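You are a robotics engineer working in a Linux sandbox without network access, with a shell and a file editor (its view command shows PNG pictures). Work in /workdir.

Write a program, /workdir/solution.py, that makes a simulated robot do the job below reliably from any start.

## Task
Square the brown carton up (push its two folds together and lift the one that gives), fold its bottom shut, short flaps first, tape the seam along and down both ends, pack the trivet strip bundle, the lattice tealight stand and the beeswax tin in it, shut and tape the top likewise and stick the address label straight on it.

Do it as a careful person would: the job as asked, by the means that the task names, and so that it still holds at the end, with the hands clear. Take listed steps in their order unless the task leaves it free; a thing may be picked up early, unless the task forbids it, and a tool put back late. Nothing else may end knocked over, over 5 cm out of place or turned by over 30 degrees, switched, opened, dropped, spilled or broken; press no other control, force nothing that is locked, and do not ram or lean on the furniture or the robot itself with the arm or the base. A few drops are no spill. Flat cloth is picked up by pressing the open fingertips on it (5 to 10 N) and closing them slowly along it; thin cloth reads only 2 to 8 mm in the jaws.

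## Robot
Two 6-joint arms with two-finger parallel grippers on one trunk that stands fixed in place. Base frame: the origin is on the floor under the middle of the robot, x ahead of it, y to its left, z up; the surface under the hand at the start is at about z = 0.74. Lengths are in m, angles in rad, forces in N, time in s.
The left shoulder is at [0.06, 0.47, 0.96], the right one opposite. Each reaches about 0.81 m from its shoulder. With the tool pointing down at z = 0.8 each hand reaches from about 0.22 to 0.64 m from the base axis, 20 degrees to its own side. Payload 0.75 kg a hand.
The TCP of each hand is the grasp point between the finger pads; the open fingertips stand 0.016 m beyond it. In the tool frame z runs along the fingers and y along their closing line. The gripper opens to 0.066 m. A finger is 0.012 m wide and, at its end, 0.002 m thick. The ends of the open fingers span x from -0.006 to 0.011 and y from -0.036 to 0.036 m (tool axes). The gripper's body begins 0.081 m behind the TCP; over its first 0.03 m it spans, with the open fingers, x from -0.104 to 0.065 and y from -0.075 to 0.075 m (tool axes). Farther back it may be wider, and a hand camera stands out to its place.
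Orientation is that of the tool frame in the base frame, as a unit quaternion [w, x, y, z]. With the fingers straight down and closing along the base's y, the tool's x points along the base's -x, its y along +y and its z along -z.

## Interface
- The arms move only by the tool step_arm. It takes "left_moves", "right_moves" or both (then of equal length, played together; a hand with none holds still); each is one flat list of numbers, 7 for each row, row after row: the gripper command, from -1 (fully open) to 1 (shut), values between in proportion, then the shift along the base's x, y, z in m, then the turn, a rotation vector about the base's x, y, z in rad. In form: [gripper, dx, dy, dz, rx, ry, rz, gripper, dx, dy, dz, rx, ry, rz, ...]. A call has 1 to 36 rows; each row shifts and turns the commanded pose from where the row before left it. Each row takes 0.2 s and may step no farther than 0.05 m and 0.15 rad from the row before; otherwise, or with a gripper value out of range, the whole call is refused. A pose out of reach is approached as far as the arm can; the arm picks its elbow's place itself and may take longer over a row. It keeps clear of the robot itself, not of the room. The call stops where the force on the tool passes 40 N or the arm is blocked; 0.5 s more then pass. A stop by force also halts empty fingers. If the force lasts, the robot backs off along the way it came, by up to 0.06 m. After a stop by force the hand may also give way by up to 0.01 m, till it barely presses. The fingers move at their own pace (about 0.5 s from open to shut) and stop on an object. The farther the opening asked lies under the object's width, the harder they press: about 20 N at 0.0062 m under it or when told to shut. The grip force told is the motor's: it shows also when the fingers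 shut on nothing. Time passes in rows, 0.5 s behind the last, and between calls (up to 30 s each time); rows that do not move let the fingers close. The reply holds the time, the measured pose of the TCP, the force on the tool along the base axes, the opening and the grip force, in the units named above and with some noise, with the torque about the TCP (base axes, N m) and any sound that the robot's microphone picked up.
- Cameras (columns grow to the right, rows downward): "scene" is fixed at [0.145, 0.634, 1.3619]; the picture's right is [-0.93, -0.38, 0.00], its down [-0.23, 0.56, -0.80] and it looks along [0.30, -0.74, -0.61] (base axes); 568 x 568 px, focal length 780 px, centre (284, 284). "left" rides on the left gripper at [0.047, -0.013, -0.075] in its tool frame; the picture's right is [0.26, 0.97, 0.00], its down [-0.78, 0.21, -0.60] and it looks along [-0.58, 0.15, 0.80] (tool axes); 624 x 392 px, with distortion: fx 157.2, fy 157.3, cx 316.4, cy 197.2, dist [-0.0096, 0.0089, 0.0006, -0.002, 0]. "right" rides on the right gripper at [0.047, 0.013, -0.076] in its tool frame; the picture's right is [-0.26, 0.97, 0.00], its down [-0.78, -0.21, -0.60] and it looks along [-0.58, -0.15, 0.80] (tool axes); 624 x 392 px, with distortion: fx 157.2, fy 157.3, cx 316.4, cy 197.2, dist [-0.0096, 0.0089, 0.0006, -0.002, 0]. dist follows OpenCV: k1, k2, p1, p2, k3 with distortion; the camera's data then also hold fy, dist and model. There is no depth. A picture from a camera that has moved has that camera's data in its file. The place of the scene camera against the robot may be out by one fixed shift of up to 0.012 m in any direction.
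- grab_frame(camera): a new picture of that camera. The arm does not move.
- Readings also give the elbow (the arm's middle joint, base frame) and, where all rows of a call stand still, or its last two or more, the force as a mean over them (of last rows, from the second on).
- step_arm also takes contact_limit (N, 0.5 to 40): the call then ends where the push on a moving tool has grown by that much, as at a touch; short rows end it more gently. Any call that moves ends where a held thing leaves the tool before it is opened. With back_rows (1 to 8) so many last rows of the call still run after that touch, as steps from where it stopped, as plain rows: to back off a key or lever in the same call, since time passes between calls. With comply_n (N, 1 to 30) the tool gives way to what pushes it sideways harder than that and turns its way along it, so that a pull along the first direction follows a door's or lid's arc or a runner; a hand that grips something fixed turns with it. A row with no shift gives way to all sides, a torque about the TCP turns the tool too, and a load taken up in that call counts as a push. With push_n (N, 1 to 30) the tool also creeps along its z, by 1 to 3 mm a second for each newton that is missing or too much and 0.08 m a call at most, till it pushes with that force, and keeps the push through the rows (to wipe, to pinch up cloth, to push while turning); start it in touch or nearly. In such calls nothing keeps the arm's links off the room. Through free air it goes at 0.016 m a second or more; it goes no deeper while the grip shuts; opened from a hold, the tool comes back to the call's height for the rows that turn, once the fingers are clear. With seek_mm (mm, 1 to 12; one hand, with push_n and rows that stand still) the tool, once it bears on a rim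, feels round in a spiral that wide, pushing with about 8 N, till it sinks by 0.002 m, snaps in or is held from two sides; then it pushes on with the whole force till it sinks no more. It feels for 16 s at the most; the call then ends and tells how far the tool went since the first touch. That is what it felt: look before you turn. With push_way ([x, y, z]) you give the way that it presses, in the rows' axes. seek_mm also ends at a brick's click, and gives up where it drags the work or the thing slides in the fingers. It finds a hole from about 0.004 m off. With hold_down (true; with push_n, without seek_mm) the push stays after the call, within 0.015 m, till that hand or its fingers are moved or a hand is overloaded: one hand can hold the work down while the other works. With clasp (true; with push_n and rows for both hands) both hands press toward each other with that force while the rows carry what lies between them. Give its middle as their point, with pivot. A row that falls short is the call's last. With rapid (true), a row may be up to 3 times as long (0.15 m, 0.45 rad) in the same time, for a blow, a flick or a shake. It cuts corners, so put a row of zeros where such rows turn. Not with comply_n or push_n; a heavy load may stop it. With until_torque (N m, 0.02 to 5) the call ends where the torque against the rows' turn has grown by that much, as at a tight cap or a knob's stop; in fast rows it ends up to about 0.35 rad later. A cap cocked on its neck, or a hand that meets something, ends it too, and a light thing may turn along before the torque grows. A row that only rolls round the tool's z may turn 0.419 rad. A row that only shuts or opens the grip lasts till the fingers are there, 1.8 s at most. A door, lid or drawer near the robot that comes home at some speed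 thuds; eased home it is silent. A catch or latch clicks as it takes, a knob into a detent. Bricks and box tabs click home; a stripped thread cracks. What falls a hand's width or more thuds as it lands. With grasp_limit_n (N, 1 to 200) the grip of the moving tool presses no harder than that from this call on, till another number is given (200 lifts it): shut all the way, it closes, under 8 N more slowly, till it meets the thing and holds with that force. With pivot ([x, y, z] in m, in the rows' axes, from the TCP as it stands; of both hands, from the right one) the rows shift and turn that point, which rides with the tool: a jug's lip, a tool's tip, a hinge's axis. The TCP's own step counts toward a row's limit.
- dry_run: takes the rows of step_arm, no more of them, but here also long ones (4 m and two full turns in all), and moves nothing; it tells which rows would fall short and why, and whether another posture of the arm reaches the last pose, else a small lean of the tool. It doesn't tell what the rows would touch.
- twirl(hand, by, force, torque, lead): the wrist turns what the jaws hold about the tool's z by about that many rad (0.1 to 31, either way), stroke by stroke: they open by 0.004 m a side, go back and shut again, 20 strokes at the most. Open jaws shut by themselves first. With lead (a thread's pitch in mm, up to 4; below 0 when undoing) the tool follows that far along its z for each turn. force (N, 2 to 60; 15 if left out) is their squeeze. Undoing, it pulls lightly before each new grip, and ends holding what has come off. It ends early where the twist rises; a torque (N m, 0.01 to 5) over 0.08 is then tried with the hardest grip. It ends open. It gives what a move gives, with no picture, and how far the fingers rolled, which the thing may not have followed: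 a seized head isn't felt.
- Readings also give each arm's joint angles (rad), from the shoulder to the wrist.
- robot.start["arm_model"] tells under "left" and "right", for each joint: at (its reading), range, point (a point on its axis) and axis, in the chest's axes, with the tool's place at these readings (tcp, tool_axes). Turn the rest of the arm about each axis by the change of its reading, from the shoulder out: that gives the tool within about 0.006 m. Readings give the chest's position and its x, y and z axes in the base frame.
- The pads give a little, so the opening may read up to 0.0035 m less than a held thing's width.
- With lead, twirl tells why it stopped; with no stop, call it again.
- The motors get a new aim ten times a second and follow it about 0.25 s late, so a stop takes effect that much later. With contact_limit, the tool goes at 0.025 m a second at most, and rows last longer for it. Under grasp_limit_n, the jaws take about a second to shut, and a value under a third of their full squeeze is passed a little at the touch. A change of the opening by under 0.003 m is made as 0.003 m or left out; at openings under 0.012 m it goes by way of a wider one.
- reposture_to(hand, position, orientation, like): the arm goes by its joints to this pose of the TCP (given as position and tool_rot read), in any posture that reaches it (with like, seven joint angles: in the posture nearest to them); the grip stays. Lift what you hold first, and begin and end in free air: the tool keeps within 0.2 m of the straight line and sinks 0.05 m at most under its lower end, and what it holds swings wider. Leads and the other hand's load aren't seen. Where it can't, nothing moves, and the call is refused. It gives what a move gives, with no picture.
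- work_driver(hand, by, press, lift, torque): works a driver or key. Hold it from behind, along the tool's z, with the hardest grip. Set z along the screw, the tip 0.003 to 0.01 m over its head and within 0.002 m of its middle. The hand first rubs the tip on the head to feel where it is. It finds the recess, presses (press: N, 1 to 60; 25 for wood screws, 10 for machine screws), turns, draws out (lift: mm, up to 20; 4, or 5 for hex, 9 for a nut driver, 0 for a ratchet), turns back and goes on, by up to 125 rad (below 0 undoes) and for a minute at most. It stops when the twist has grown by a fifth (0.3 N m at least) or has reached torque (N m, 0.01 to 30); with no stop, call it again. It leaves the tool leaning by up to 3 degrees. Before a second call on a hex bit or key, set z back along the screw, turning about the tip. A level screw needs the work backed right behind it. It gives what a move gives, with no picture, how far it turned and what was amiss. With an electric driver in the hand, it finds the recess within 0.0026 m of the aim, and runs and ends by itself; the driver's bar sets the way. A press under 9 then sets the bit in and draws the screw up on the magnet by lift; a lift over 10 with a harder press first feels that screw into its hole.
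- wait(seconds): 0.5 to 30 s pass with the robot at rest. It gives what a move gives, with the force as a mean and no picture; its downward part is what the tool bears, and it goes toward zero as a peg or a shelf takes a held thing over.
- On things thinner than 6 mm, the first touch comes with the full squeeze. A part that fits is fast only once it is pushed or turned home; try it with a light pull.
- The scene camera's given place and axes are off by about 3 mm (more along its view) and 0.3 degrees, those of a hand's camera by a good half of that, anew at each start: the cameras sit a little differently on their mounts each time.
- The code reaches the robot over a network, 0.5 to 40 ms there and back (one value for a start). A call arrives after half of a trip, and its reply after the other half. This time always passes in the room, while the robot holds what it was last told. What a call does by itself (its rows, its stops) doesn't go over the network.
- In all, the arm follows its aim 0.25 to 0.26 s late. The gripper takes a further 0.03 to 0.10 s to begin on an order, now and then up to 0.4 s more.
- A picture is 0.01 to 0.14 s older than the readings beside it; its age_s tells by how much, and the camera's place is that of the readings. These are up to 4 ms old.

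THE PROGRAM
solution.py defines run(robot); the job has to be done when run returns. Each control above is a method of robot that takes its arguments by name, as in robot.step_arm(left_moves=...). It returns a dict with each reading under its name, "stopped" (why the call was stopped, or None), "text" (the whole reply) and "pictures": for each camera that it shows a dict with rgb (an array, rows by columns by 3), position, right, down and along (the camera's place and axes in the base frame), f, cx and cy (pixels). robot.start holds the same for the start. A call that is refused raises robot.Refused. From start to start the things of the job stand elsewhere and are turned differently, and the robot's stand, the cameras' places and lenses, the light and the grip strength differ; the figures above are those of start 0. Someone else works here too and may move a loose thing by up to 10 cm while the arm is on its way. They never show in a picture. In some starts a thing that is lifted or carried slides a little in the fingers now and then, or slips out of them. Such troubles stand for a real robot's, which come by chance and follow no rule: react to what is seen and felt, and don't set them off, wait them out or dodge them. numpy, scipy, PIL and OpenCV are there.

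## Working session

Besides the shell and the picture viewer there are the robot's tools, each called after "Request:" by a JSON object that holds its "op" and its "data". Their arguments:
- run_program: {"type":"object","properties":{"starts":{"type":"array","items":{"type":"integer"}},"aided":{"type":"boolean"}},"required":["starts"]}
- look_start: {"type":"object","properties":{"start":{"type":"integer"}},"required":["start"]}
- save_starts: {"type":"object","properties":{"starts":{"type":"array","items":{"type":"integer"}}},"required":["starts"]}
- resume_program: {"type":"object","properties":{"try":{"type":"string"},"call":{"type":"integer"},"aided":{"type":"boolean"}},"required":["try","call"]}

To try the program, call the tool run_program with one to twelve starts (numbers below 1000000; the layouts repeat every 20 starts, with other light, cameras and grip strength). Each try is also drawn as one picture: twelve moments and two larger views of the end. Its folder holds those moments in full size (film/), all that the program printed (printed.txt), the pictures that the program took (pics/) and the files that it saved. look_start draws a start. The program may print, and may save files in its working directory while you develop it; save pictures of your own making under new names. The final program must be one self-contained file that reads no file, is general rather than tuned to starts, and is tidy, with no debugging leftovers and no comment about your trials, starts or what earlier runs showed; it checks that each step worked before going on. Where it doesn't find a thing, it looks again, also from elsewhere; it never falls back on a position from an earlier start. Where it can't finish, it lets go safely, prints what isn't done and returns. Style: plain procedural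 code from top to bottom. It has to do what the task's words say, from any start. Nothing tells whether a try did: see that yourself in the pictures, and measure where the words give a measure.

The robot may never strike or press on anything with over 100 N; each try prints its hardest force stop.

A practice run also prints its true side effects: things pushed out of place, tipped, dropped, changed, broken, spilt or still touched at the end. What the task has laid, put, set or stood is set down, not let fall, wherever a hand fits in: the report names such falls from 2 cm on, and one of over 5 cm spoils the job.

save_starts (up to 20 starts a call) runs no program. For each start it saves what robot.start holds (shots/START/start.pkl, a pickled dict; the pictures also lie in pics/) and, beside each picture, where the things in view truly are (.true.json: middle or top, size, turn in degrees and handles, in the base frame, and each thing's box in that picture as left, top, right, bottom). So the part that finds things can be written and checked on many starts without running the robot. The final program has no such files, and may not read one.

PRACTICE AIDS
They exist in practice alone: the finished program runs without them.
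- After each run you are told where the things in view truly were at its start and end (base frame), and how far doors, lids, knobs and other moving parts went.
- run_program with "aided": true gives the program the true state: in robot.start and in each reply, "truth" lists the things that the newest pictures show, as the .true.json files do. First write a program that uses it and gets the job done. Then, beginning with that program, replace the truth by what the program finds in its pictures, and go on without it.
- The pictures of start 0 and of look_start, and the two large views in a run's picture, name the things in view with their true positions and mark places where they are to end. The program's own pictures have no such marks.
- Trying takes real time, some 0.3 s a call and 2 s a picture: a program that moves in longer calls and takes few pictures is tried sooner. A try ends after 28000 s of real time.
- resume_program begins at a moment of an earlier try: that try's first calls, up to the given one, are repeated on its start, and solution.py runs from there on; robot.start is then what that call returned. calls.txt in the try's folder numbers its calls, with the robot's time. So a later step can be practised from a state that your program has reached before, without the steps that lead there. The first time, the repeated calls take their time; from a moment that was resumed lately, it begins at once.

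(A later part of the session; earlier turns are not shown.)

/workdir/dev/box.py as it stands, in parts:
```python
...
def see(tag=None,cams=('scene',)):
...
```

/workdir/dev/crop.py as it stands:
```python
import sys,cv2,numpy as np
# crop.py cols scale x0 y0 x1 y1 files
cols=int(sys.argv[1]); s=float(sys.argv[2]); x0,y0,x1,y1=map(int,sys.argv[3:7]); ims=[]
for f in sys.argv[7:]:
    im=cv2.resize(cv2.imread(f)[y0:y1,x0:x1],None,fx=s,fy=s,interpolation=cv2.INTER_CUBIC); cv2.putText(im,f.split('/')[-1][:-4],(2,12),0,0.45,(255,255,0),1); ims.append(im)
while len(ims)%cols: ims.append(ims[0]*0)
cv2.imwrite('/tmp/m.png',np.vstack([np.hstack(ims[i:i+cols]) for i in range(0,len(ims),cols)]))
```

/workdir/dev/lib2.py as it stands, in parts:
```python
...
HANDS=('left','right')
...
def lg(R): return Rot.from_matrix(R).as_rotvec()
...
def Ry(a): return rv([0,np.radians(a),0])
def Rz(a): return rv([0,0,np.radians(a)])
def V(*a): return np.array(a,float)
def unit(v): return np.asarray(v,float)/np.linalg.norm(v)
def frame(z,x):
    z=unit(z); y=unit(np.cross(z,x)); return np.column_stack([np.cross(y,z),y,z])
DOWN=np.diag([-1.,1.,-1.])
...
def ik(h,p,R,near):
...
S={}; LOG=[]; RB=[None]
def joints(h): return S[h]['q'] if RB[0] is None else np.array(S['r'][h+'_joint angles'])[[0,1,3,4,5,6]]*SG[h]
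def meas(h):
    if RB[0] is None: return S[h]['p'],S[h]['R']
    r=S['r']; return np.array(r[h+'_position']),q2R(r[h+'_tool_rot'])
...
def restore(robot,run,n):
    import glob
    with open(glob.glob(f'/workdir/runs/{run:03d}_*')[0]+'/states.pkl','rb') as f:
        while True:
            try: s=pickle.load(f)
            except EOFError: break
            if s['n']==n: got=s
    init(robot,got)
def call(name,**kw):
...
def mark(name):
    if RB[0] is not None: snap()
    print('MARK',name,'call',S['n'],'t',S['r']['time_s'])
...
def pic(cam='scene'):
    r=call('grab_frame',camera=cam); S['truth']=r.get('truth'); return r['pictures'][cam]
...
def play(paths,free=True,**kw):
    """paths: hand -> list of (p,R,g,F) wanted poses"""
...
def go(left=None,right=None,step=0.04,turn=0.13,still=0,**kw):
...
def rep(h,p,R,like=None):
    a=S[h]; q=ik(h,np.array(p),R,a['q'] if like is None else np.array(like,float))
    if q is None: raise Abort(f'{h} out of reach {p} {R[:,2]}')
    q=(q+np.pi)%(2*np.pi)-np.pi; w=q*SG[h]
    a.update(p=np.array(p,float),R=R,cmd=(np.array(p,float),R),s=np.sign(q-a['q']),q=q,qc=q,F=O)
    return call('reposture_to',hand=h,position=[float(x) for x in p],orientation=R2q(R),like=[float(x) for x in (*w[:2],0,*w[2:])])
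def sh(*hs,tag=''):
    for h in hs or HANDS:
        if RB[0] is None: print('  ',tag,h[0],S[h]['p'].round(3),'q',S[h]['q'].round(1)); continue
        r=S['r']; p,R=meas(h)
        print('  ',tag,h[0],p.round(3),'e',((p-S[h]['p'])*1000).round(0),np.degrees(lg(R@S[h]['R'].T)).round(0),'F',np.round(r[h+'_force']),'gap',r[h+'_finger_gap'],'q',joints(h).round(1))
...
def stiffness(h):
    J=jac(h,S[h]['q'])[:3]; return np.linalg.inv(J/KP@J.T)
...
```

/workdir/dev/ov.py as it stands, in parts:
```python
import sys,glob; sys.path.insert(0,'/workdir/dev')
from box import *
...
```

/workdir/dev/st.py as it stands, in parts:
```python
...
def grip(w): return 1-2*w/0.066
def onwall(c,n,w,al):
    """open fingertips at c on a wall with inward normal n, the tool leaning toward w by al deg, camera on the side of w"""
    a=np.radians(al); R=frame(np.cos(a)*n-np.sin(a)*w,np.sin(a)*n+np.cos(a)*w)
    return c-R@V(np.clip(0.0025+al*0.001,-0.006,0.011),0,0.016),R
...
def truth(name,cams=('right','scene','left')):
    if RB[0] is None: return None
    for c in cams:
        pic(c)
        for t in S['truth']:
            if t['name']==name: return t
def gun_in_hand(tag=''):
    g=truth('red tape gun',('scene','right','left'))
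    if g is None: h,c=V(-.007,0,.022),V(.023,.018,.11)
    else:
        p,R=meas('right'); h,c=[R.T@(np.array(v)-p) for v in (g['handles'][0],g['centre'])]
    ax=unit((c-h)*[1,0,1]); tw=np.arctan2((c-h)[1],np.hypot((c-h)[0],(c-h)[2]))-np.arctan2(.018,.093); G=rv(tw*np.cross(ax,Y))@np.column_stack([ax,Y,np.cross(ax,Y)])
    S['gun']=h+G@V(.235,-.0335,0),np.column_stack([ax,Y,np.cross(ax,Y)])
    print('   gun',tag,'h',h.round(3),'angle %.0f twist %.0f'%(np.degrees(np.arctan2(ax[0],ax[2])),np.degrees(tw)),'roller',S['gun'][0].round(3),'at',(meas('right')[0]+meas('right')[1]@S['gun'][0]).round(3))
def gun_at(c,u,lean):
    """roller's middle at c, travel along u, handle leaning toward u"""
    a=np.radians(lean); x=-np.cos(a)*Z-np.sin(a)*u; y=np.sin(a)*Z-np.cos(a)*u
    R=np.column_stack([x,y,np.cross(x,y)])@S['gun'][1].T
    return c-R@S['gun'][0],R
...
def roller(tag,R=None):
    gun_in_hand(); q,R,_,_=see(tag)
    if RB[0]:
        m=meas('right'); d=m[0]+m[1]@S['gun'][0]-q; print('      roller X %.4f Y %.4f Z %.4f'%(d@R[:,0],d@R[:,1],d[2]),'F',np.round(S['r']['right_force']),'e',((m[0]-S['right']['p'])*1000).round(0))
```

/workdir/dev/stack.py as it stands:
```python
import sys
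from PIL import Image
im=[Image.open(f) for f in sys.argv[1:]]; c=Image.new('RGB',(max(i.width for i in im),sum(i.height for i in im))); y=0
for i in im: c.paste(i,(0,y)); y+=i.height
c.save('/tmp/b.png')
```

```bash
cd /workdir; dev/pp | sed 's/bb=90 fb=90 lb=90 rb=90//'; cd runs/054_start2/pics; python3 ../../../dev/crop.py 4 1.7 280 0 500 190 $(ls *right.png | tail -1); cp /tmp/m.png /tmp/a.png; python3 ../../../dev/crop.py 6 1.5 330 150 500 310 $(ls *scene.png | awk 'NR%2==1' | tail -16|head -12); python3 ../../../dev/stack.py /tmp/a.png /tmp/m.png
```

```text
/workdir/runs/054_start2 start n=500 t=440 [ 0.372 -0.1 0.861] yaw -97  
 [-0.005 0.001 0.022] angle 3 twist -5 over n=503 t=441 [ 0.372 -0.1 0.861] yaw -97  roller X 0.2105 Y 0.0022 Z 0.1114 F [ -5. -2. -12.] e [-1. 1. -0.] M [-0.3, -0.08, 0.0] 
 [-0.005 -0.001 0.021] angle 4 twist -6 over n=506 t=443 [ 0.372 -0.1 0.861] yaw -97  roller X 0.0720 Y 0.0050 Z 0.1099 F [ -6. -6. -14.] e [-2. 2. -2.] M [-0.14, -0.04, 0.05] 
 [-0.004 -0.001 0.021] angle 4 twist -6 above n=509 t=444 [ 0.372 -0.1 0.861] yaw -97  roller X 0.0657 Y 0.0030 Z 0.0799 F [9. 7. 4.] e [ 1. 2. -2.] M [-0.31, 0.21, -0.02] SOUND 510 heard rip 
 [-0.004 -0.001 0.021] angle 4 twist -5 on n=512 t=445 [ 0.372 -0.1 0.861] yaw -97  roller X 0.0664 Y 0.0000 Z 0.0640 F [ 5. 3. 10.] e [-1. 1. 0.] M [-0.17, 0.15, -0.02] 
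 [-0.005 0.001 0.021] angle 4 twist 0 edge n=515 t=446 [ 0.372 -0.1 0.861] yaw -97  roller X 0.0714 Y 0.0009 Z 0.0638 F [7. 6. 5.] e [-0. 3. -5.] M [-0.07, -0.07, -0.08] 
 [-0.005 0.003 0.019] angle 4 twist 1 off n=518 t=448 [ 0.372 -0.1 0.861] yaw -97  roller X 0.0849 Y -0.0069 Z 0.0961 F [6. 3. 2.] e [1. 1. 1.] M [-0.53, 0.2, -0.1] 
 [-0.013 0.007 0.018] angle 0 twist 1 round n=521 t=452 [ 0.372 -0.1 0.861] yaw -97  roller X 0.1479 Y -0.0259 Z 0.0605 F [ 1. 1. -1.] e [ 0. -0. -1.] M [-0.72, 0.23, -0.11] 
 [-0.018 0.004 0.017] angle -1 twist -0 round n=524 t=456 [ 0.372 -0.1 0.861] yaw -97  roller X 0.1415 Y -0.0174 Z 0.0207 F [-3. 5. -1.] e [ 3. -1. -4.] M [-0.77, 0.2, -0.14] 
 [-0.018 0.004 0.018] angle -1 twist -0 round n=527 t=457 [ 0.372 -0.1 0.861] yaw -97  roller X 0.1354 Y -0.0086 Z 0.0253 F [ 3. -4. -10.] e [ 4. -2. -5.] M [-0.77, 0.16, -0.16] 
 [-0.018 0.004 0.018] angle -1 twist -0 2 n=530 t=458 [ 0.372 -0.1 0.861] yaw -97  roller X 0.1202 Y -0.0064 Z 0.0244 F [ 3. -7. -8.] e [ 4. -0. -5.] M [-0.47, 0.16, 0.15] 
 [-0.018 0.004 0.018] angle -2 twist -1 4 n=533 t=459 [ 0.372 -0.1 0.862] yaw -97  roller X 0.1211 Y -0.0074 Z 0.0221 F [ 3. -7. -10.] e [ 3. -0. -4.] M [-0.45, 0.1, 0.12] 
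 [-0.018 0.004 0.017] angle -2 twist -1 6 n=536 t=460 [ 0.372 -0.099 0.862] yaw -97  roller X 0.1210 Y -0.0072 Z 0.0214 F [ 2. -7. -10.] e [ 3. 1. -4.] M [-0.43, 0.15, 0.03] 
 [-0.018 0.003 0.017] angle -2 twist -3 down n=539 t=461 [ 0.372 -0.1 0.861] yaw -97  roller X 0.1210 Y -0.0079 Z -0.0149 F [-4. -1. 1.] e [ 4. 1. -3.] M [-0.38, 0.16, -0.09] MARK wall call 539 t 4
 [-0.017 0.004 0.017] angle -2 twist -4 80 n=542 t=463 [ 0.372 -0.1 0.861] yaw -97  roller X 0.1207 Y -0.0034 Z -0.0128 F [ 3. -4. -8.] e [ 2. 5. -2.] M [-0.39, -0.01, 0.02] 
 [-0.016 0.005 0.017] angle -1 twist -4 70 n=545 t=464 [ 0.372 -0.1 0.861] yaw -97  roller X 0.1224 Y 0.0001 Z -0.0065 F [-1. -2. -8.] e [0. 6. 1.] M [-0.39, -0.01, 0.03] 
 [-0.014 0.005 0.018] angle -1 twist -4 60 n=548 t=466 [ 0.372 -0.1 0.861] yaw -97  roller X 0.1210 Y 0.0047 Z -0.0002 F [-0. -1. -8.] e [-1. 6. 2.] M [-0.39, 0.03, 0.07] 
 [-0.012 0.006 0.018] angle -0 twist -5 50 n=551 t=467 [ 0.372 -0.1 0.861] yaw -97  roller X 0.1231 Y 0.0087 Z 0.0023 F [ 0. -3. -9.] e [-1. 6. 3.] M [-0.66, 0.02, 0.01] SOUND 552 heard snap 
 [-0.015 0.005 0.018] angle -1 twist -5 off n=554 t=469 [ 0.372 -0.1 0.861] yaw -97  roller X 0.1641 Y -0.0030 Z -0.0113 F [ 2. 1. -1.] e [ 2. -0. -0.] M [-0.49, 0.06, -0.21] 
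 [-0.012 0.004 0.019] angle -0 twist -4 off n=557 t=470 [ 0.372 -0.1 0.861] yaw -97  roller X 0.2402 Y 0.0004 Z 0.0050 F [-0. -1. -9.] e [ 0. -0. -0.] M [-0.39, -0.13, -0.02] 
 [-0.005 0.003 0.022] angle 2 twist -4 look n=560 t=472 [ 0.372 -0.1 0.861] yaw -97  roller X 0.2916 Y 0.0158 Z -0.0194 F [-6. -1. -9.] e [-0. 4. 2.] M [-0.12, -0.05, 0.09] MARK free call 561 t 471
```

View /tmp/b.png

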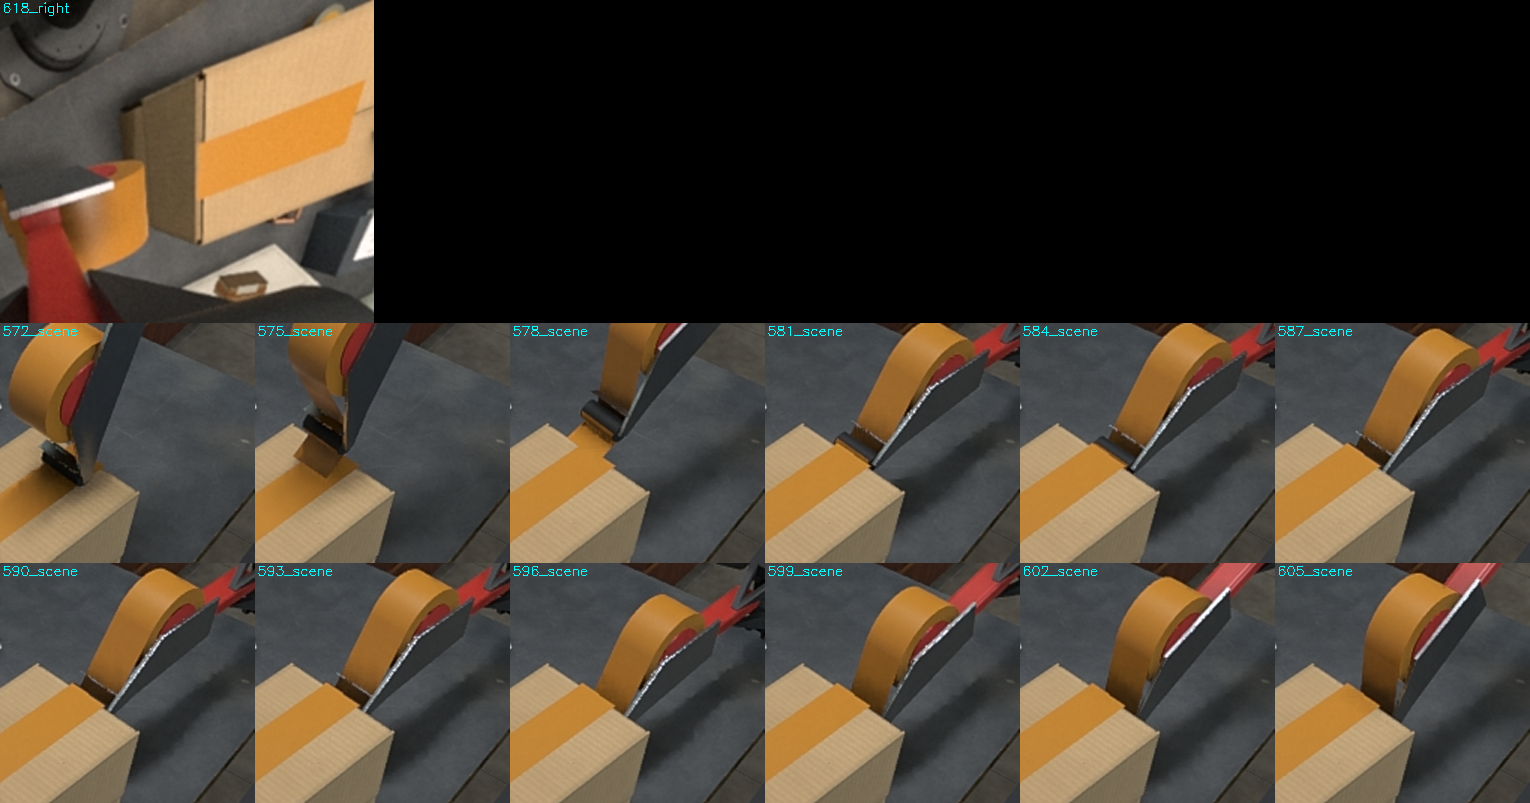

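```bash
cd /workdir
cat >> dev/lib2.py <<'E'
def push(h,poses,way,F,still=0,**kw):
    """rows through the given poses (relative to where the hand is wanted now) while the robot keeps a push"""
    a=S[h]; last=(a['p'],a['R']); rows=[]
    for p,R in [last]*still+list(poses):
        rows+=[a['g'],*(p-last[0]),*lg(R@last[1].T)]; last=p,R
    r=call('step_arm',**{h+'_moves':[float(x) for x in rows]},push_n=F,push_way=[float(x) for x in way],**kw)
    a.update(p=last[0],R=last[1])
    if RB[0]:
        p,R=meas(h); print('   push',S['n'],r['stopped'],'moved',((p-last[0])*1000).round(0),[l for l in r['text'].split('\n') if not l.startswith(('left','right','chest','time'))])
        a.update(p=p,R=R,q=joints(h),cmd=(p,R),F=O,s=np.zeros(6))
    return r
E
cat > solution.py <<'E'
import sys; sys.path.insert(0,'/workdir/dev')
from st import *
@guard
def run(robot):
    restore(robot,54,561); S['loud']=1; st=see('start'); p,R,th,_=st; u=R[:,0]; top=p+0.0523*Z
    e=top+0.1085*u
    def at(c,lean,tag,step=0.02,w=u):
        r=go(right=gun_at(c,w,lean)+(1,),step=step,free=False); roller(tag)
    def press(n,Fs):
        for F in Fs:
            r=push('right',[],n,F,still=8); roller(F)
            if 'rip' in (r.get('heard') or ''): return True
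    def slide(d,n,F):
        a=S['right']; push('right',[(a['p']+d*t,a['R']) for t in np.linspace(0,1,11)[1:]],n,F,still=5); roller('slide')
    at(e+0.06*u-0.01*Z,90,'round'); at(e+0.03*u-0.012*Z,90,'near'); at(e+0.014*u-0.012*Z,90,'near')
    press(-u,(2,4,7)); slide(-0.025*Z,-u,5)
    at(e+0.04*u-0.04*Z,80,'off'); at(e+0.14*u-0.04*Z,45,'off'); at(e+0.19*u-0.07*Z,10,'look'); pic('right')
    mark('one')
    at(e+0.19*u,10,'up')
    rep('right',*gun_at(e+0.15*u,-u,-20),like=S['right']['q']+V(0,0,0,0,0,-3)); roller('turned'); sh('right')
    at(e+0.05*u-0.04*Z,-60,'near',w=-u); at(e+0.03*u-0.04*Z,-60,'near',w=-u); at(e+0.014*u-0.04*Z,-60,'near',w=-u)
    press(-u,(2,4,7)); slide(0.03*Z,-u,5)
    at(e+0.04*u-0.0*Z,-60,'off',w=-u); at(e+0.14*u,-30,'off',w=-u); pic('right'); at(e+0.19*u-0.07*Z,-10,'look',w=-u); pic('right')
E
dev/dry | grep -v gun | tail -8
```

```text
near n=577 t=472 [ 0.372 -0.1    0.861] yaw -97 Z [ 0.  0. -1.] th 89 bb=90 fb=90 lb=90 rb=90 
2 n=578 t=472 [ 0.372 -0.1    0.861] yaw -97 Z [ 0.  0. -1.] th 89 bb=90 fb=90 lb=90 rb=90 
4 n=579 t=472 [ 0.372 -0.1    0.861] yaw -97 Z [ 0.  0. -1.] th 89 bb=90 fb=90 lb=90 rb=90 
7 n=580 t=472 [ 0.372 -0.1    0.861] yaw -97 Z [ 0.  0. -1.] th 89 bb=90 fb=90 lb=90 rb=90 
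slide n=581 t=472 [ 0.372 -0.1    0.861] yaw -97 Z [ 0.  0. -1.] th 89 bb=90 fb=90 lb=90 rb=90 
off n=582 t=472 [ 0.372 -0.1    0.861] yaw -97 Z [ 0.  0. -1.] th 89 bb=90 fb=90 lb=90 rb=90 
off n=583 t=472 [ 0.372 -0.1    0.861] yaw -97 Z [ 0.  0. -1.] th 89 bb=90 fb=90 lb=90 rb=90 
ABORT LIMIT right [ 0.337 -0.484  1.097] [-0.22 -0.05  1.57  0.26  1.97  3.06] [169, 23, 8, 137, 119]
```

```bash
cd /workdir; sed -i "s/at(e+0.14\*u,-30,'off',w=-u); pic('right'); at(e+0.19\*u-0.07\*Z,-10,'look',w=-u); pic('right')/at(e+0.14*u,-60,'off',w=-u); pic('right'); at(e+0.1*u-0.1*Z,-50,'look',w=-u); pic('right')/" solution.py; dev/dry | grep -v gun | tail -14
```

```text
MARK one call 572 t 471.7
up n=573 t=472 [ 0.372 -0.1    0.861] yaw -97 Z [ 0.  0. -1.] th 89 bb=90 fb=90 lb=90 rb=90 
turned n=574 t=472 [ 0.372 -0.1    0.861] yaw -97 Z [ 0.  0. -1.] th 89 bb=90 fb=90 lb=90 rb=90 
    r [ 0.338 -0.475  1.14 ] q [-0.2 -0.   1.4  0.3  2.1  3.1]
near n=575 t=472 [ 0.372 -0.1    0.861] yaw -97 Z [ 0.  0. -1.] th 89 bb=90 fb=90 lb=90 rb=90 
near n=576 t=472 [ 0.372 -0.1    0.861] yaw -97 Z [ 0.  0. -1.] th 89 bb=90 fb=90 lb=90 rb=90 
near n=577 t=472 [ 0.372 -0.1    0.861] yaw -97 Z [ 0.  0. -1.] th 89 bb=90 fb=90 lb=90 rb=90 
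2 n=578 t=472 [ 0.372 -0.1    0.861] yaw -97 Z [ 0.  0. -1.] th 89 bb=90 fb=90 lb=90 rb=90 
4 n=579 t=472 [ 0.372 -0.1    0.861] yaw -97 Z [ 0.  0. -1.] th 89 bb=90 fb=90 lb=90 rb=90 
7 n=580 t=472 [ 0.372 -0.1    0.861] yaw -97 Z [ 0.  0. -1.] th 89 bb=90 fb=90 lb=90 rb=90 
slide n=581 t=472 [ 0.372 -0.1    0.861] yaw -97 Z [ 0.  0. -1.] th 89 bb=90 fb=90 lb=90 rb=90 
off n=582 t=472 [ 0.372 -0.1    0.861] yaw -97 Z [ 0.  0. -1.] th 89 bb=90 fb=90 lb=90 rb=90 
off n=583 t=472 [ 0.372 -0.1    0.861] yaw -97 Z [ 0.  0. -1.] th 89 bb=90 fb=90 lb=90 rb=90 
look n=585 t=472 [ 0.372 -0.1    0.861] yaw -97 Z [ 0.  0. -1.] th 89 bb=90 fb=90 lb=90 rb=90 
```

```bash
cd /workdir; sed -i "s/gun_at(e+0.15\*u,-u,-20)/gun_at(e+0.1*u,-u,-50)/" solution.py; dev/dry | grep -A1 turned;  dev/dry | tail -1
```

```text
turned n=574 t=472 [ 0.372 -0.1    0.861] yaw -97 Z [ 0.  0. -1.] th 89 bb=90 fb=90 lb=90 rb=90 
    r [ 0.332 -0.523  1.05 ] q [-0.6  0.1  1.7  0.6  2.   2.6]
look n=585 t=472 [ 0.372 -0.1    0.861] yaw -97 Z [ 0.  0. -1.] th 89 bb=90 fb=90 lb=90 rb=90 
```

Request:
{"op": "resume_program", "data": {"try": "054_start2", "call": 561, "aided": true}}

```text
start 2: the program ran to its end; ended at 512 s after 70 calls; force stops 0; side effects: order carton back bottom is still touched; order carton front bottom is still touched; order gun is still touched; picture: runs/055_start2/film.png
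truly, at the start (base frame, m): brown carton middle [0.371, -0.112, 0.742], turned -94.0 degrees; trivet strip bundle middle [0.488, 0.189, 0.749], turned 120.0 degrees; brown carton inside top [0.326, -0.11, 0.813], turned -94.0 degrees; lattice tealight stand middle [0.52, 0.034, 0.76], turned -112.0 degrees; beeswax tin middle [0.327, 0.083, 0.75], turned 36.0 degrees; address label middle [0.62, 0.187, 0.815], turned -103.0 degrees; brown carton left bottom flap middle [0.291, -0.072, 0.748], turned to 0.0 degrees (shut 90.0, open 0.0); brown carton front bottom flap middle [0.285, -0.107, 0.742], turned to 0.0 degrees (shut 90.0, open 0.0); brown carton left wall middle [0.373, -0.077, 0.748], turned to 2.0 degrees (shut 90.0, open 0.0); brown carton back bottom flap middle [0.276, -0.247, 0.751], turned to 0.0 degrees (shut 90.0, open 0.0); brown carton back wall middle [0.362, -0.252, 0.751], turned to 178.0 degrees (shut 90.0, open 0.0); brown carton left top flap middle [0.455, -0.082, 0.748], turned to 0.0 degrees (shut 90.0, open 0.0); brown carton front top flap middle [0.457, -0.118, 0.742], turned to 0.0 degrees (shut 90.0, open 0.0); label feeder middle [0.645, 0.181, 0.777], turned -103.0 degrees; brown carton back top flap middle [0.448, -0.257, 0.751], turned to 0.0 degrees (shut 90.0, open 0.0); leaflet middle [0.694, -0.167, 0.873], turned -91.0 degrees
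truly, at the end (base frame, m): brown carton middle [0.301, -0.09, 0.861], turned -97.0 degrees; trivet strip bundle middle [0.488, 0.189, 0.749], turned 120.0 degrees; brown carton inside top [0.372, -0.099, 0.906], turned -97.0 degrees; lattice tealight stand middle [0.522, 0.038, 0.76], turned -114.0 degrees; beeswax tin middle [0.327, 0.083, 0.75], turned 36.0 degrees; address label middle [0.62, 0.187, 0.815], turned -103.0 degrees; brown carton left bottom flap middle [0.381, -0.029, 0.908], turned to 90.1 degrees (shut 90.0, open 0.0); brown carton left wall middle [0.386, 0.006, 0.861], turned to 89.4 degrees (shut 90.0, open 0.0); brown carton front bottom flap middle [0.336, -0.095, 0.912], turned to 90.3 degrees (shut 90.0, open 0.0); brown carton back bottom flap middle [0.408, -0.105, 0.912], turned to 90.3 degrees (shut 90.0, open 0.0); brown carton back wall middle [0.443, -0.11, 0.861], turned to 90.6 degrees (shut 90.0, open 0.0); red tape gun middle [0.337, -0.434, 0.89], turned 81.0 degrees; brown carton left top flap middle [0.386, 0.005, 0.779], turned to 1.2 degrees (shut 90.0, open 0.0); brown carton right bottom flap middle [0.364, -0.171, 0.908], turned to 90.1 degrees (shut 90.0, open 0.0); brown carton front top flap middle [0.301, -0.09, 0.775], turned to -0.3 degrees (shut 90.0, open 0.0); brown carton back top flap middle [0.442, -0.109, 0.775], turned to 2.0 degrees (shut 90.0, open 0.0)
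truly, parts that move: brown carton left bottom flap turns from 90 (shut) to 0 (open) degrees: 0 at the start, 0 to 90.1 on the way, 90.1 at the end; brown carton front bottom flap turns from 90 (shut) to 0 (open) degrees: 0 at the start, 0 to 90.3 on the way, 90.3 at the end; brown carton left wall turns from 90 (shut) to 0 (open) degrees: 2 at the start, 2 to 89.4 on the way, 89.4 at the end; brown carton back bottom flap turns from 90 (shut) to 0 (open) degrees: 0 at the start, 0 to 90.4 on the way, 90.3 at the end; brown carton back wall turns from 90 (shut) to 0 (open) degrees: 178 at the start, 90.6 to 178 on the way, 90.6 at the end; brown carton left top flap turns from 90 (shut) to 0 (open) degrees: 0 at the start, 0 to 1.2 on the way, 1.2 at the end; brown carton front top flap turns from 90 (shut) to 0 (open) degrees: 0 at the start, -0.8 to 0 on the way, -0.3 at the end; brown carton back top flap turns from 90 (shut) to 0 (open) degrees: 0 at the start, 0 to 2 on the way, 2 at the end
```

```bash
cd /workdir; dev/p 330 | sed 's/Z \[.*th [0-9]*.*//; s/roller \[.*//' | paste -sd' ' | sed 's/   gun  h/\n/g; s/  */ /g' | cut -c1-460; cd runs/055_start2/pics; python3 ../../../dev/crop.py 3 0.8 0 0 624 392 $(ls *right.png | tail -3); cp /tmp/m.png /tmp/a.png; python3 ../../../dev/crop.py 6 1.5 330 150 500 310 $(ls *scene.png | awk 'NR%2==1' | tail -18); python3 ../../../dev/stack.py /tmp/a.png /tmp/m.png
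```

```text
/workdir/runs/055_start2 start n=562 t=472 [ 0.372 -0.1 0.861] yaw -97 
 [-0.017 0.004 0.017] angle -2 twist -5 round n=565 t=474 [ 0.372 -0.1 0.861] yaw -97 roller X 0.1786 Y -0.0346 Z 0.0265 F [-2. 4. -2.] e [ 2. -1. -3.] 
 [-0.017 0.004 0.017] angle -2 twist -6 near n=568 t=475 [ 0.372 -0.1 0.861] yaw -97 roller X 0.1426 Y -0.0080 Z 0.0261 F [ 5. -4. -9.] e [ 2. -1. -3.] 
 [-0.017 0.004 0.017] angle -2 twist -5 near n=571 t=476 [ 0.372 -0.1 0.861] yaw -97 roller X 0.1246 Y -0.0041 Z 0.0315 F [ 4. -4. -8.] e [ 3. -1. -2.] push 572 None moved [ 3. 2. -3.] [] 
 [-0.018 0.004 0.018] angle -2 twist -6 2 n=574 t=478 [ 0.372 -0.1 0.861] yaw -97 roller X 0.1212 Y -0.0045 Z 0.0291 F [ 3. -5. -8.] e [0. 0. 0.] push 575 None moved [1. 1. 0.] [] 
 [-0.018 0.004 0.017] angle -2 twist -6 4 n=577 t=480 [ 0.372 -0.1 0.862] yaw -97 roller X 0.1216 Y -0.0078 Z 0.0288 F [ 2. -8. -9.] e [0. 0. 0.] SOUND 578 heard rip push 578 None moved [ 1. 2. -0.] ['heard: rip'] 
 [-0.018 0.004 0.017] angle -2 twist -6 7 n=580 t=483 [ 0.373 -0.098 0.863] yaw -97 roller X 0.1218 Y -0.0109 Z 0.0271 F [ 2. -11. -8.] e [0. 0. 0.] push 581 None moved [2. 1. 5.] [] 
 [-0.018 0.003 0.017] angle -2 twist -5 slide n=583 t=486 [ 0.373 -0.097 0.864] yaw -97 roller X 0.1208 Y -0.0158 Z 0.0059 F [-1. -8. -0.] e [0. 0. 0.] 
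 [-0.016 0.004 0.017] angle -2 twist -6 off n=586 t=487 [ 0.372 -0.1 0.861] yaw -97 roller X 0.1441 Y 0.0048 Z 0.0093 F [-0. 2. -9.] e [2. 6. 0.] SOUND 587 heard snap 
 [-0.012 0.005 0.019] angle -0 twist -5 off n=589 t=489 [ 0.372 -0.1 0.861] yaw -97 roller X 0.2354 Y 0.0134 Z 0.0165 F [-1. -1. -8.] e [0. 7. 2.] 
 [-0.005 0.003 0.022] angle 2 twist -4 look n=592 t=491 [ 0.372 -0.1 0.861] yaw -97 roller X 0.2802 Y 0.0243 Z -0.0192 F [-5. -1. -9.] e [-2. 8. 2.] MARK one call 593 t 490.6 
 [-0.005 0.002 0.022] angle 3 twist -5 up n=596 t=492 [ 0.372 -0.1 0.861] yaw -97 roller X 0.2876 Y 0.0089 Z 0.0545 F [ -6. -1. -10.] e [-1. 7. 2.] 
 [-0. -0.005 0.02 ] angle 4 twist -2 turned n=599 t=494 [ 0.372 -0.1 0.861] yaw -97 roller X 0.2123 Y -0.0027 Z 0.0380 F [ 6. -4. -5.] e [-0. -2. -9.] r [ 0.323 -0.534 1.027] e [-0. -2. -9.] [-0. 2. 1.] F [ 6. -4. -5.] gap 0.0217 q [-0.7 -0. 1.9 0.7 1.8 2.5] 
 [ 0.003 -0.005 0.02 ] angle 4 twist -2 near n=602 t=496 [ 0.372 -0.1 0.861] yaw -97 roller X 0.1639 Y -0.0101 Z 0.0009 F [ 0. -1. -1.] e [ 3. -2. -2.] 
 [ 0.003 -0.005 0.02 ] angle 4 twist -2 near n=605 t=497 [ 0.372 -0.1 0.861] yaw -97 roller X 0.1436 Y -0.0039 Z 0.0042 F [ 5. -5. -6.] e [ 2. -3. -2.] 
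 [ 0.003 -0.006 0.02 ] angle 4 twist -1 near n=608 t=498 [ 0.372 -0.1 0.861] yaw -97 roller X 0.1270 Y -0.0063 Z 0.0019 F [ 6. -5. -8.] e [ 3. -3. -3.] push 609 None moved [ 3. 1. -3.] [] 
 [ 0.003 -0.005 0.019] angle 4 twist -2 2 n=611 t=500 [ 0.372 -0.1 0.861] yaw -97 roller X 0.1234 Y -0.0067 Z 0.0034 F [ 5. -5. -5.] e [0. 0. 0.] push 612 None moved [ 1. 5. -0.] [] 
 [ 0.002 -0.005 0.02 ] angle 4 twist -1 4 n=614 t=502 [ 0.372 -0.1 0.861] yaw -97 roller X 0.1198 Y -0.0105 Z -0.0037 F [ 4. -6. -6.] e [0. 0. 0.] push 615 None moved [ 1. 8. -0.] [] 
 [ 0.002 -0.003 0.021] angle 4 twist 4 7 n=617 t=504 [ 0.372 -0.1 0.861] yaw -97 roller X 0.1202 Y -0.0100 Z -0.0235 F [ 5. -7. -6.] e [0. 0. 0.] push 618 None moved [-1. 5. -7.] [] 
 [ 0.002 -0.004 0.021] angle 4 twist 4 slide n=620 t=508 [ 0.373 -0.098 0.863] yaw -97 roller X 0.1201 Y -0.0100 Z -0.0061 F [-1. -7. -9.] e [0. 0. 0.] 
 [ 0.001 -0.005 0.021] angle 3 twist 4 off n=623 t=509 [ 0.372 -0.1 0.861] yaw -97 roller X 0.1365 Y -0.0052 Z 0.0697 F [-5. 4. -6.] e [ 5. 9. 14.] 
 [ 0.001 -0.003 0.021] angle 4 twist 4 off n=626 t=511 [ 0.372 -0.1 0.861] yaw -97 roller X 0.2373 Y -0.0089 Z 0.0671 F [-3. 6. -6.] e [ 5. 10. 14.] 
 [ 0.001 -0.003 0.022] angle 4 twist 4 look n=630 t=512 [ 0.372 -0.1 0.861] yaw -97 roller X 0.1975 Y -0.0075 Z -0.0323 F [ 5. -5. -5.] e [ 6. 9. 15.]
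```

View /tmp/b.png

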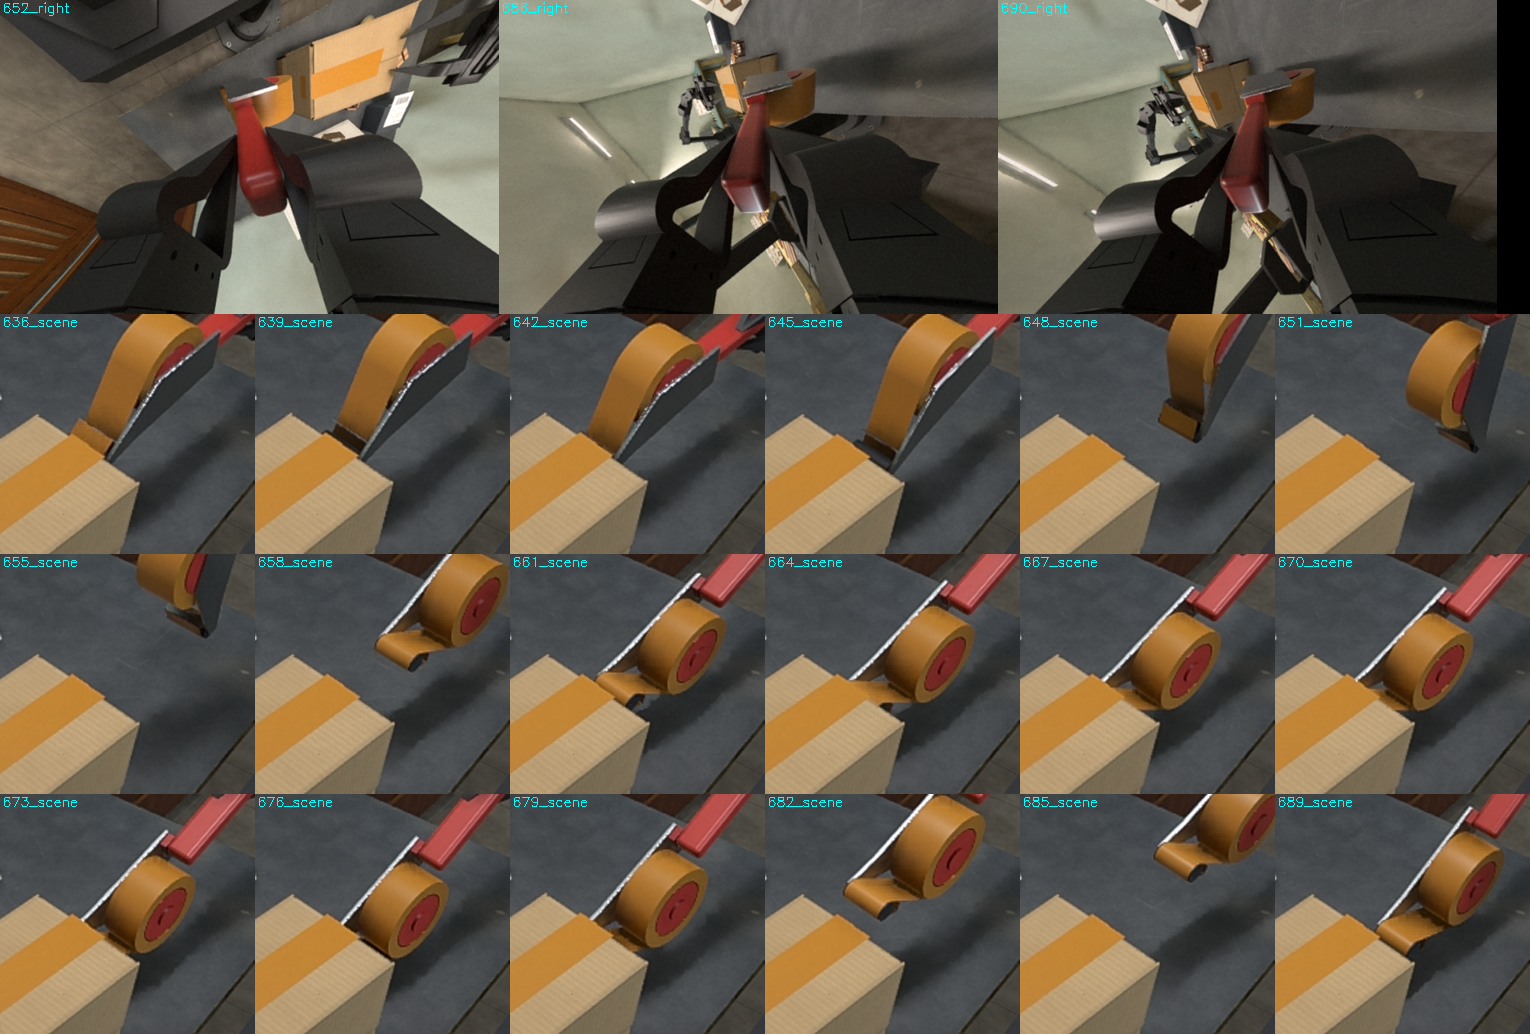

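```bash
cd /workdir/runs/055_start2/pics; python3 ../../../dev/crop.py 1 5 330 20 500 160 652_right.png; cp /tmp/m.png /tmp/a.png;  python3 ../../../dev/crop.py 1 7 215 50 345 170 690_right.png; python3 ../../../dev/stack.py /tmp/a.png /tmp/m.png
```

```text
(no output)
```

View /tmp/b.png

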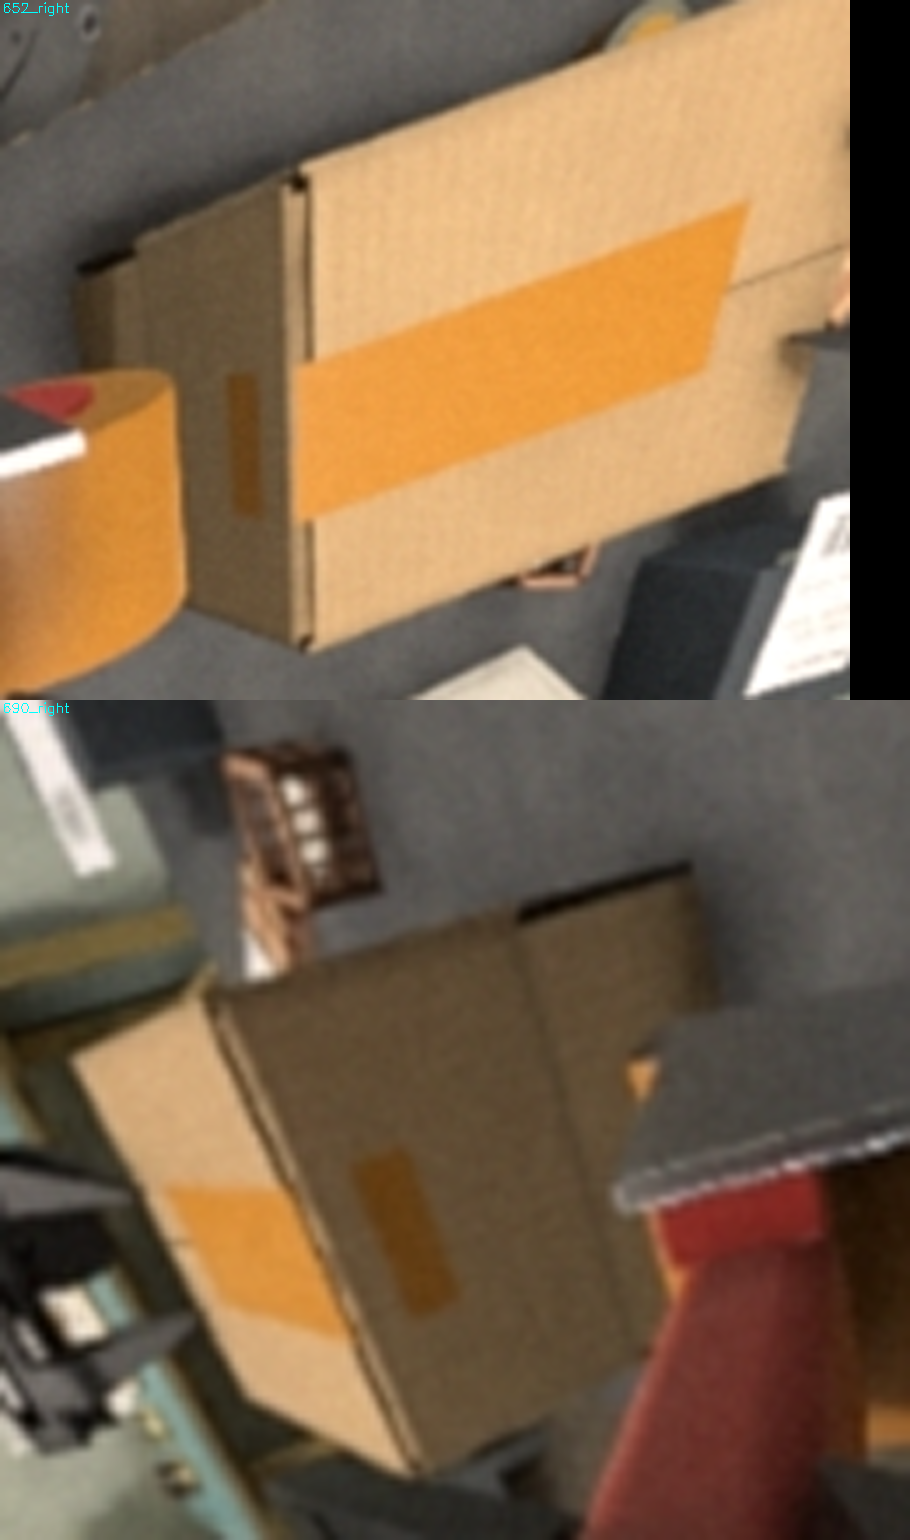

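```bash
cd /workdir
python3 - <<'E'
s=open('dev/lib2.py').read()
a=s.index('def push(')
s=s[:a]+'''def push(h,poses,way,F,still=0,**kw):
    """rows through the given poses while the robot keeps a push; the creep is taken into the wanted pose"""
    a=S[h]; start=(a['p'],a['R']); last=start; rows=[]
    for p,R in [last]*still+list(poses):
        rows+=[a['g'],*(p-last[0]),*lg(R@last[1].T)]; last=p,R
    r=call('step_arm',**{h+'_moves':[float(x) for x in rows]},push_n=F,push_way=[float(x) for x in way],**kw)
    e=meas(h)[0]-last[0] if RB[0] else O; creep=way*(e@way); k=1/(way@np.linalg.inv(stiffness(h))@way)
    a['cmd']=(a['cmd'][0]+last[0]-start[0]+creep+way*(F/k-a['F']@way/k),last[1]@start[1].T@a['cmd'][1])
    a.update(p=last[0]+creep,R=last[1],F=F*way); a['q']=ik(h,a['p'],a['R'],a['q'])
    print('   push',S['n'],r['stopped'],'e',(e*1000).round(0),'k %.0f'%k,r.get('heard'))
    return r
def resync(h,way):
    a=S[h]; e=way*((meas(h)[0]-a['p'])@way); a['cmd']=(a['cmd'][0]+e,a['cmd'][1]); print('   resync',(e*1000).round(0))
'''
open('dev/lib2.py','w').write(s)
E
cat >> dev/st.py <<'E'
def axes(st):
    p,R,_,_=st; u=unit(R[:,0]*[1,1,0]); u=-u*np.sign(u[1]); return p+0.0523*Z,u,np.cross(Z,u)
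def hold(top,u,x,up,F=0,gap=0.056):
    T=frame(-Z+u,Z); return top+x*u+up*Z-T@V(-0.006,0,0.016),T,grip(gap),-F*Z
def half():
    top,u,v=axes(see('half')); e=top+0.1085*u
    def at(c,lean,tag,step=0.02,**kw): go(right=gun_at(c,u,lean)+(1,),step=step,**kw); roller(tag)
    def line(d,n): a=S['right']; return [(a['p']+d*t,a['R']) for t in np.linspace(0,1,n+1)[1:]]
    at(top-0.015*u+0.05*Z,25,'over'); at(top-0.015*u+0.03*Z,25,'above'); go(right=gun_at(top-0.015*u+0.011*Z,u,25)+(1,-3*Z),step=0.008,free=False)
    push('right',[],-Z,8,still=8); roller('on')
    for d in (0.06,0.055):
        push('right',line(d*u,12),-Z,8); roller('roll'); pic('left')
    at(e+0.01*u+0.035*Z,30,'off',free=False); resync('right',Z)
    def brace(b): return onwall(top-(0.1085+b)*u-0.025*Z,u,Z,25)+(grip(0.056),)
    go(left=hold(top,u,-0.075,0.02),free=False); go(left=hold(top,u,-0.14,0.02)); go(left=brace(0.025)); go(left=brace(-0.002),step=0.008,free=False); see('braced')
    at(e+0.035*u+0.01*Z,60,'round'); at(e+0.03*u-0.008*Z,90,'round'); at(e+0.016*u-0.006*Z,90,'near')
    push('right',[],-u,8,still=10); roller('wall')
    push('right',line(-0.05*Z,12),-u,8); roller('down'); mark('down')
    at(e+0.04*u-0.04*Z,80,'off',free=False); resync('right',u); at(e+0.15*u-0.02*Z,45,'off'); at(e+0.19*u-0.05*Z,10,'look'); pic('right')
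    go(left=brace(0.04),free=False); go(left=(S['left']['p']+0.1*Z,))
def put_gun(G,yaw):
    Q=Rz(yaw); d=Q@X; R=Q@Ry(-20)@DOWN; L=S['gun'][0][2]+0.01; head=G*[1,1,0]+0.252*d+0.755*Z
    def at(e): e=np.radians(e); return head+L*(np.sin(e)*Z-np.cos(e)*d)+0.014*Z*np.cos(e),R
    go(right=(at(68)[0]+0.08*Z,R),step=0.03); gun_in_hand(); go(right=at(68),step=0.015,free=False); gun_in_hand()
    for e in (55,40,25,10,0): go(right=at(e),step=0.015,free=False); gun_in_hand(e)
    go(right=(None,None,grip(0.05)),still=2); go(right=(S['right']['p']+0.08*Z,),step=0.02); print(truth('red tape gun'))
def turn(to):
    for az in (124,146):
        p,R,_,_=see('turn'); yaw=np.arctan2(R[1,0],R[0,0]); z=p[2]+0.0523-0.03
        cs=[np.degrees(yaw)+k*180+s*34.1 for k in (0,1) for s in (1,-1)]; ws=[np.degrees(yaw)+k*180+s*45 for k in (0,1) for s in (1,-1)]
        i=np.argmin([abs((c-az+180)%360-180) for c in cs]); c0=az+(cs[i]-az+180)%360-180; w0=c0+ws[i]-cs[i]; end=az-90
        def at(t,b=0,F=0,up=0):
            m=p+t*(to-p); m[2]=z+up; o=[]
            for s in (1,-1):
                rot=Rz(t*(end-c0)); n=-s*rot@Rz(w0)@X
                o.append(onwall(m+s*0.131*rot@Rz(c0)@X+(0.025-b)*n,n,Z,65)+(grip(0.05),F*n))
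            return o
        for h,q in zip(HANDS,at(0,0.03,up=0.06)): rep(h,*q[:2],like=(*S[h]['q'][:3],0,1,0))
        go(*at(0,0.03,up=0.06)); go(*at(0,0.025)); go(*at(0,0,3),step=0.01,free=False); see('held'); sh()
        play(dict(zip(HANDS,zip(*[at(t,0,3) for t in np.linspace(0,1,19)[1:]]))),free=False); see('turned'); sh()
        go(*at(1,0.03),step=0.015,free=False); go(*at(1,0.03,up=0.07))
E
cat > solution.py <<'E'
import sys; sys.path.insert(0,'/workdir/dev')
from st import *
@guard
def run(robot):
    restore(robot,47,263); S['loud']=1
    half(); mark('half')
    put_gun(V(0.372,-0.579,0.769),24); mark('put')
    turn(V(0.33,-0.11,0)); mark('turned')
E
dev/dry | grep -v gun | tail -32 | cut -c1-110
```

```text
half n=263 t=337 [ 0.368 -0.11   0.861] yaw -97 Z [-0.  0. -1.] th 89 bb=90 fb=90 ft=1 lb=90 rb=90 
over n=264 t=337 [ 0.368 -0.11   0.861] yaw -97 Z [-0.  0. -1.] th 89 bb=90 fb=90 ft=1 lb=90 rb=90 
above n=265 t=337 [ 0.368 -0.11   0.861] yaw -97 Z [-0.  0. -1.] th 89 bb=90 fb=90 ft=1 lb=90 rb=90 
   push 267 None e [0. 0. 0.] k 459 None
on n=267 t=337 [ 0.368 -0.11   0.861] yaw -97 Z [-0.  0. -1.] th 89 bb=90 fb=90 ft=1 lb=90 rb=90 
   push 268 None e [0. 0. 0.] k 459 None
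roll n=268 t=337 [ 0.368 -0.11   0.861] yaw -97 Z [-0.  0. -1.] th 89 bb=90 fb=90 ft=1 lb=90 rb=90 
   push 270 None e [0. 0. 0.] k 513 None
roll n=270 t=337 [ 0.368 -0.11   0.861] yaw -97 Z [-0.  0. -1.] th 89 bb=90 fb=90 ft=1 lb=90 rb=90 
off n=272 t=337 [ 0.368 -0.11   0.861] yaw -97 Z [-0.  0. -1.] th 89 bb=90 fb=90 ft=1 lb=90 rb=90 
   resync [0. 0. 0.]
braced n=276 t=337 [ 0.368 -0.11   0.861] yaw -97 Z [-0.  0. -1.] th 89 bb=90 fb=90 ft=1 lb=90 rb=90 
round n=277 t=337 [ 0.368 -0.11   0.861] yaw -97 Z [-0.  0. -1.] th 89 bb=90 fb=90 ft=1 lb=90 rb=90 
round n=278 t=337 [ 0.368 -0.11   0.861] yaw -97 Z [-0.  0. -1.] th 89 bb=90 fb=90 ft=1 lb=90 rb=90 
near n=279 t=337 [ 0.368 -0.11   0.861] yaw -97 Z [-0.  0. -1.] th 89 bb=90 fb=90 ft=1 lb=90 rb=90 
   push 280 None e [0. 0. 0.] k 912 None
wall n=280 t=337 [ 0.368 -0.11   0.861] yaw -97 Z [-0.  0. -1.] th 89 bb=90 fb=90 ft=1 lb=90 rb=90 
   push 281 None e [0. 0. 0.] k 912 None
down n=281 t=337 [ 0.368 -0.11   0.861] yaw -97 Z [-0.  0. -1.] th 89 bb=90 fb=90 ft=1 lb=90 rb=90 
MARK down call 281 t 336.7
off n=282 t=337 [ 0.368 -0.11   0.861] yaw -97 Z [-0.  0. -1.] th 89 bb=90 fb=90 ft=1 lb=90 rb=90 
   resync [-0. -0. -0.]
off n=283 t=337 [ 0.368 -0.11   0.861] yaw -97 Z [-0.  0. -1.] th 89 bb=90 fb=90 ft=1 lb=90 rb=90 
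look n=284 t=337 [ 0.368 -0.11   0.861] yaw -97 Z [-0.  0. -1.] th 89 bb=90 fb=90 ft=1 lb=90 rb=90 
MARK half call 287 t 336.7
None
MARK put call 296 t 336.7
turn n=296 t=337 [ 0.368 -0.11   0.861] yaw -97 Z [-0.  0. -1.] th 89 bb=90 fb=90 ft=1 lb=90 rb=90 
held n=301 t=337 [ 0.368 -0.11   0.861] yaw -97 Z [-0.  0. -1.] th 89 bb=90 fb=90 ft=1 lb=90 rb=90 
    l [ 0.313 -0.     0.893] q [-1.1  0.4  1.6  0.1  0.7  2.8]
    r [ 0.423 -0.22   0.893] q [0.4 0.4 1.6 0.4 1.3 1.2]
ABORT LIMIT left [0.327 0.007 0.893] [-1.04  0.44  1.59 -0.01  0.68  3.17] [169, 8, 140, 119]
```

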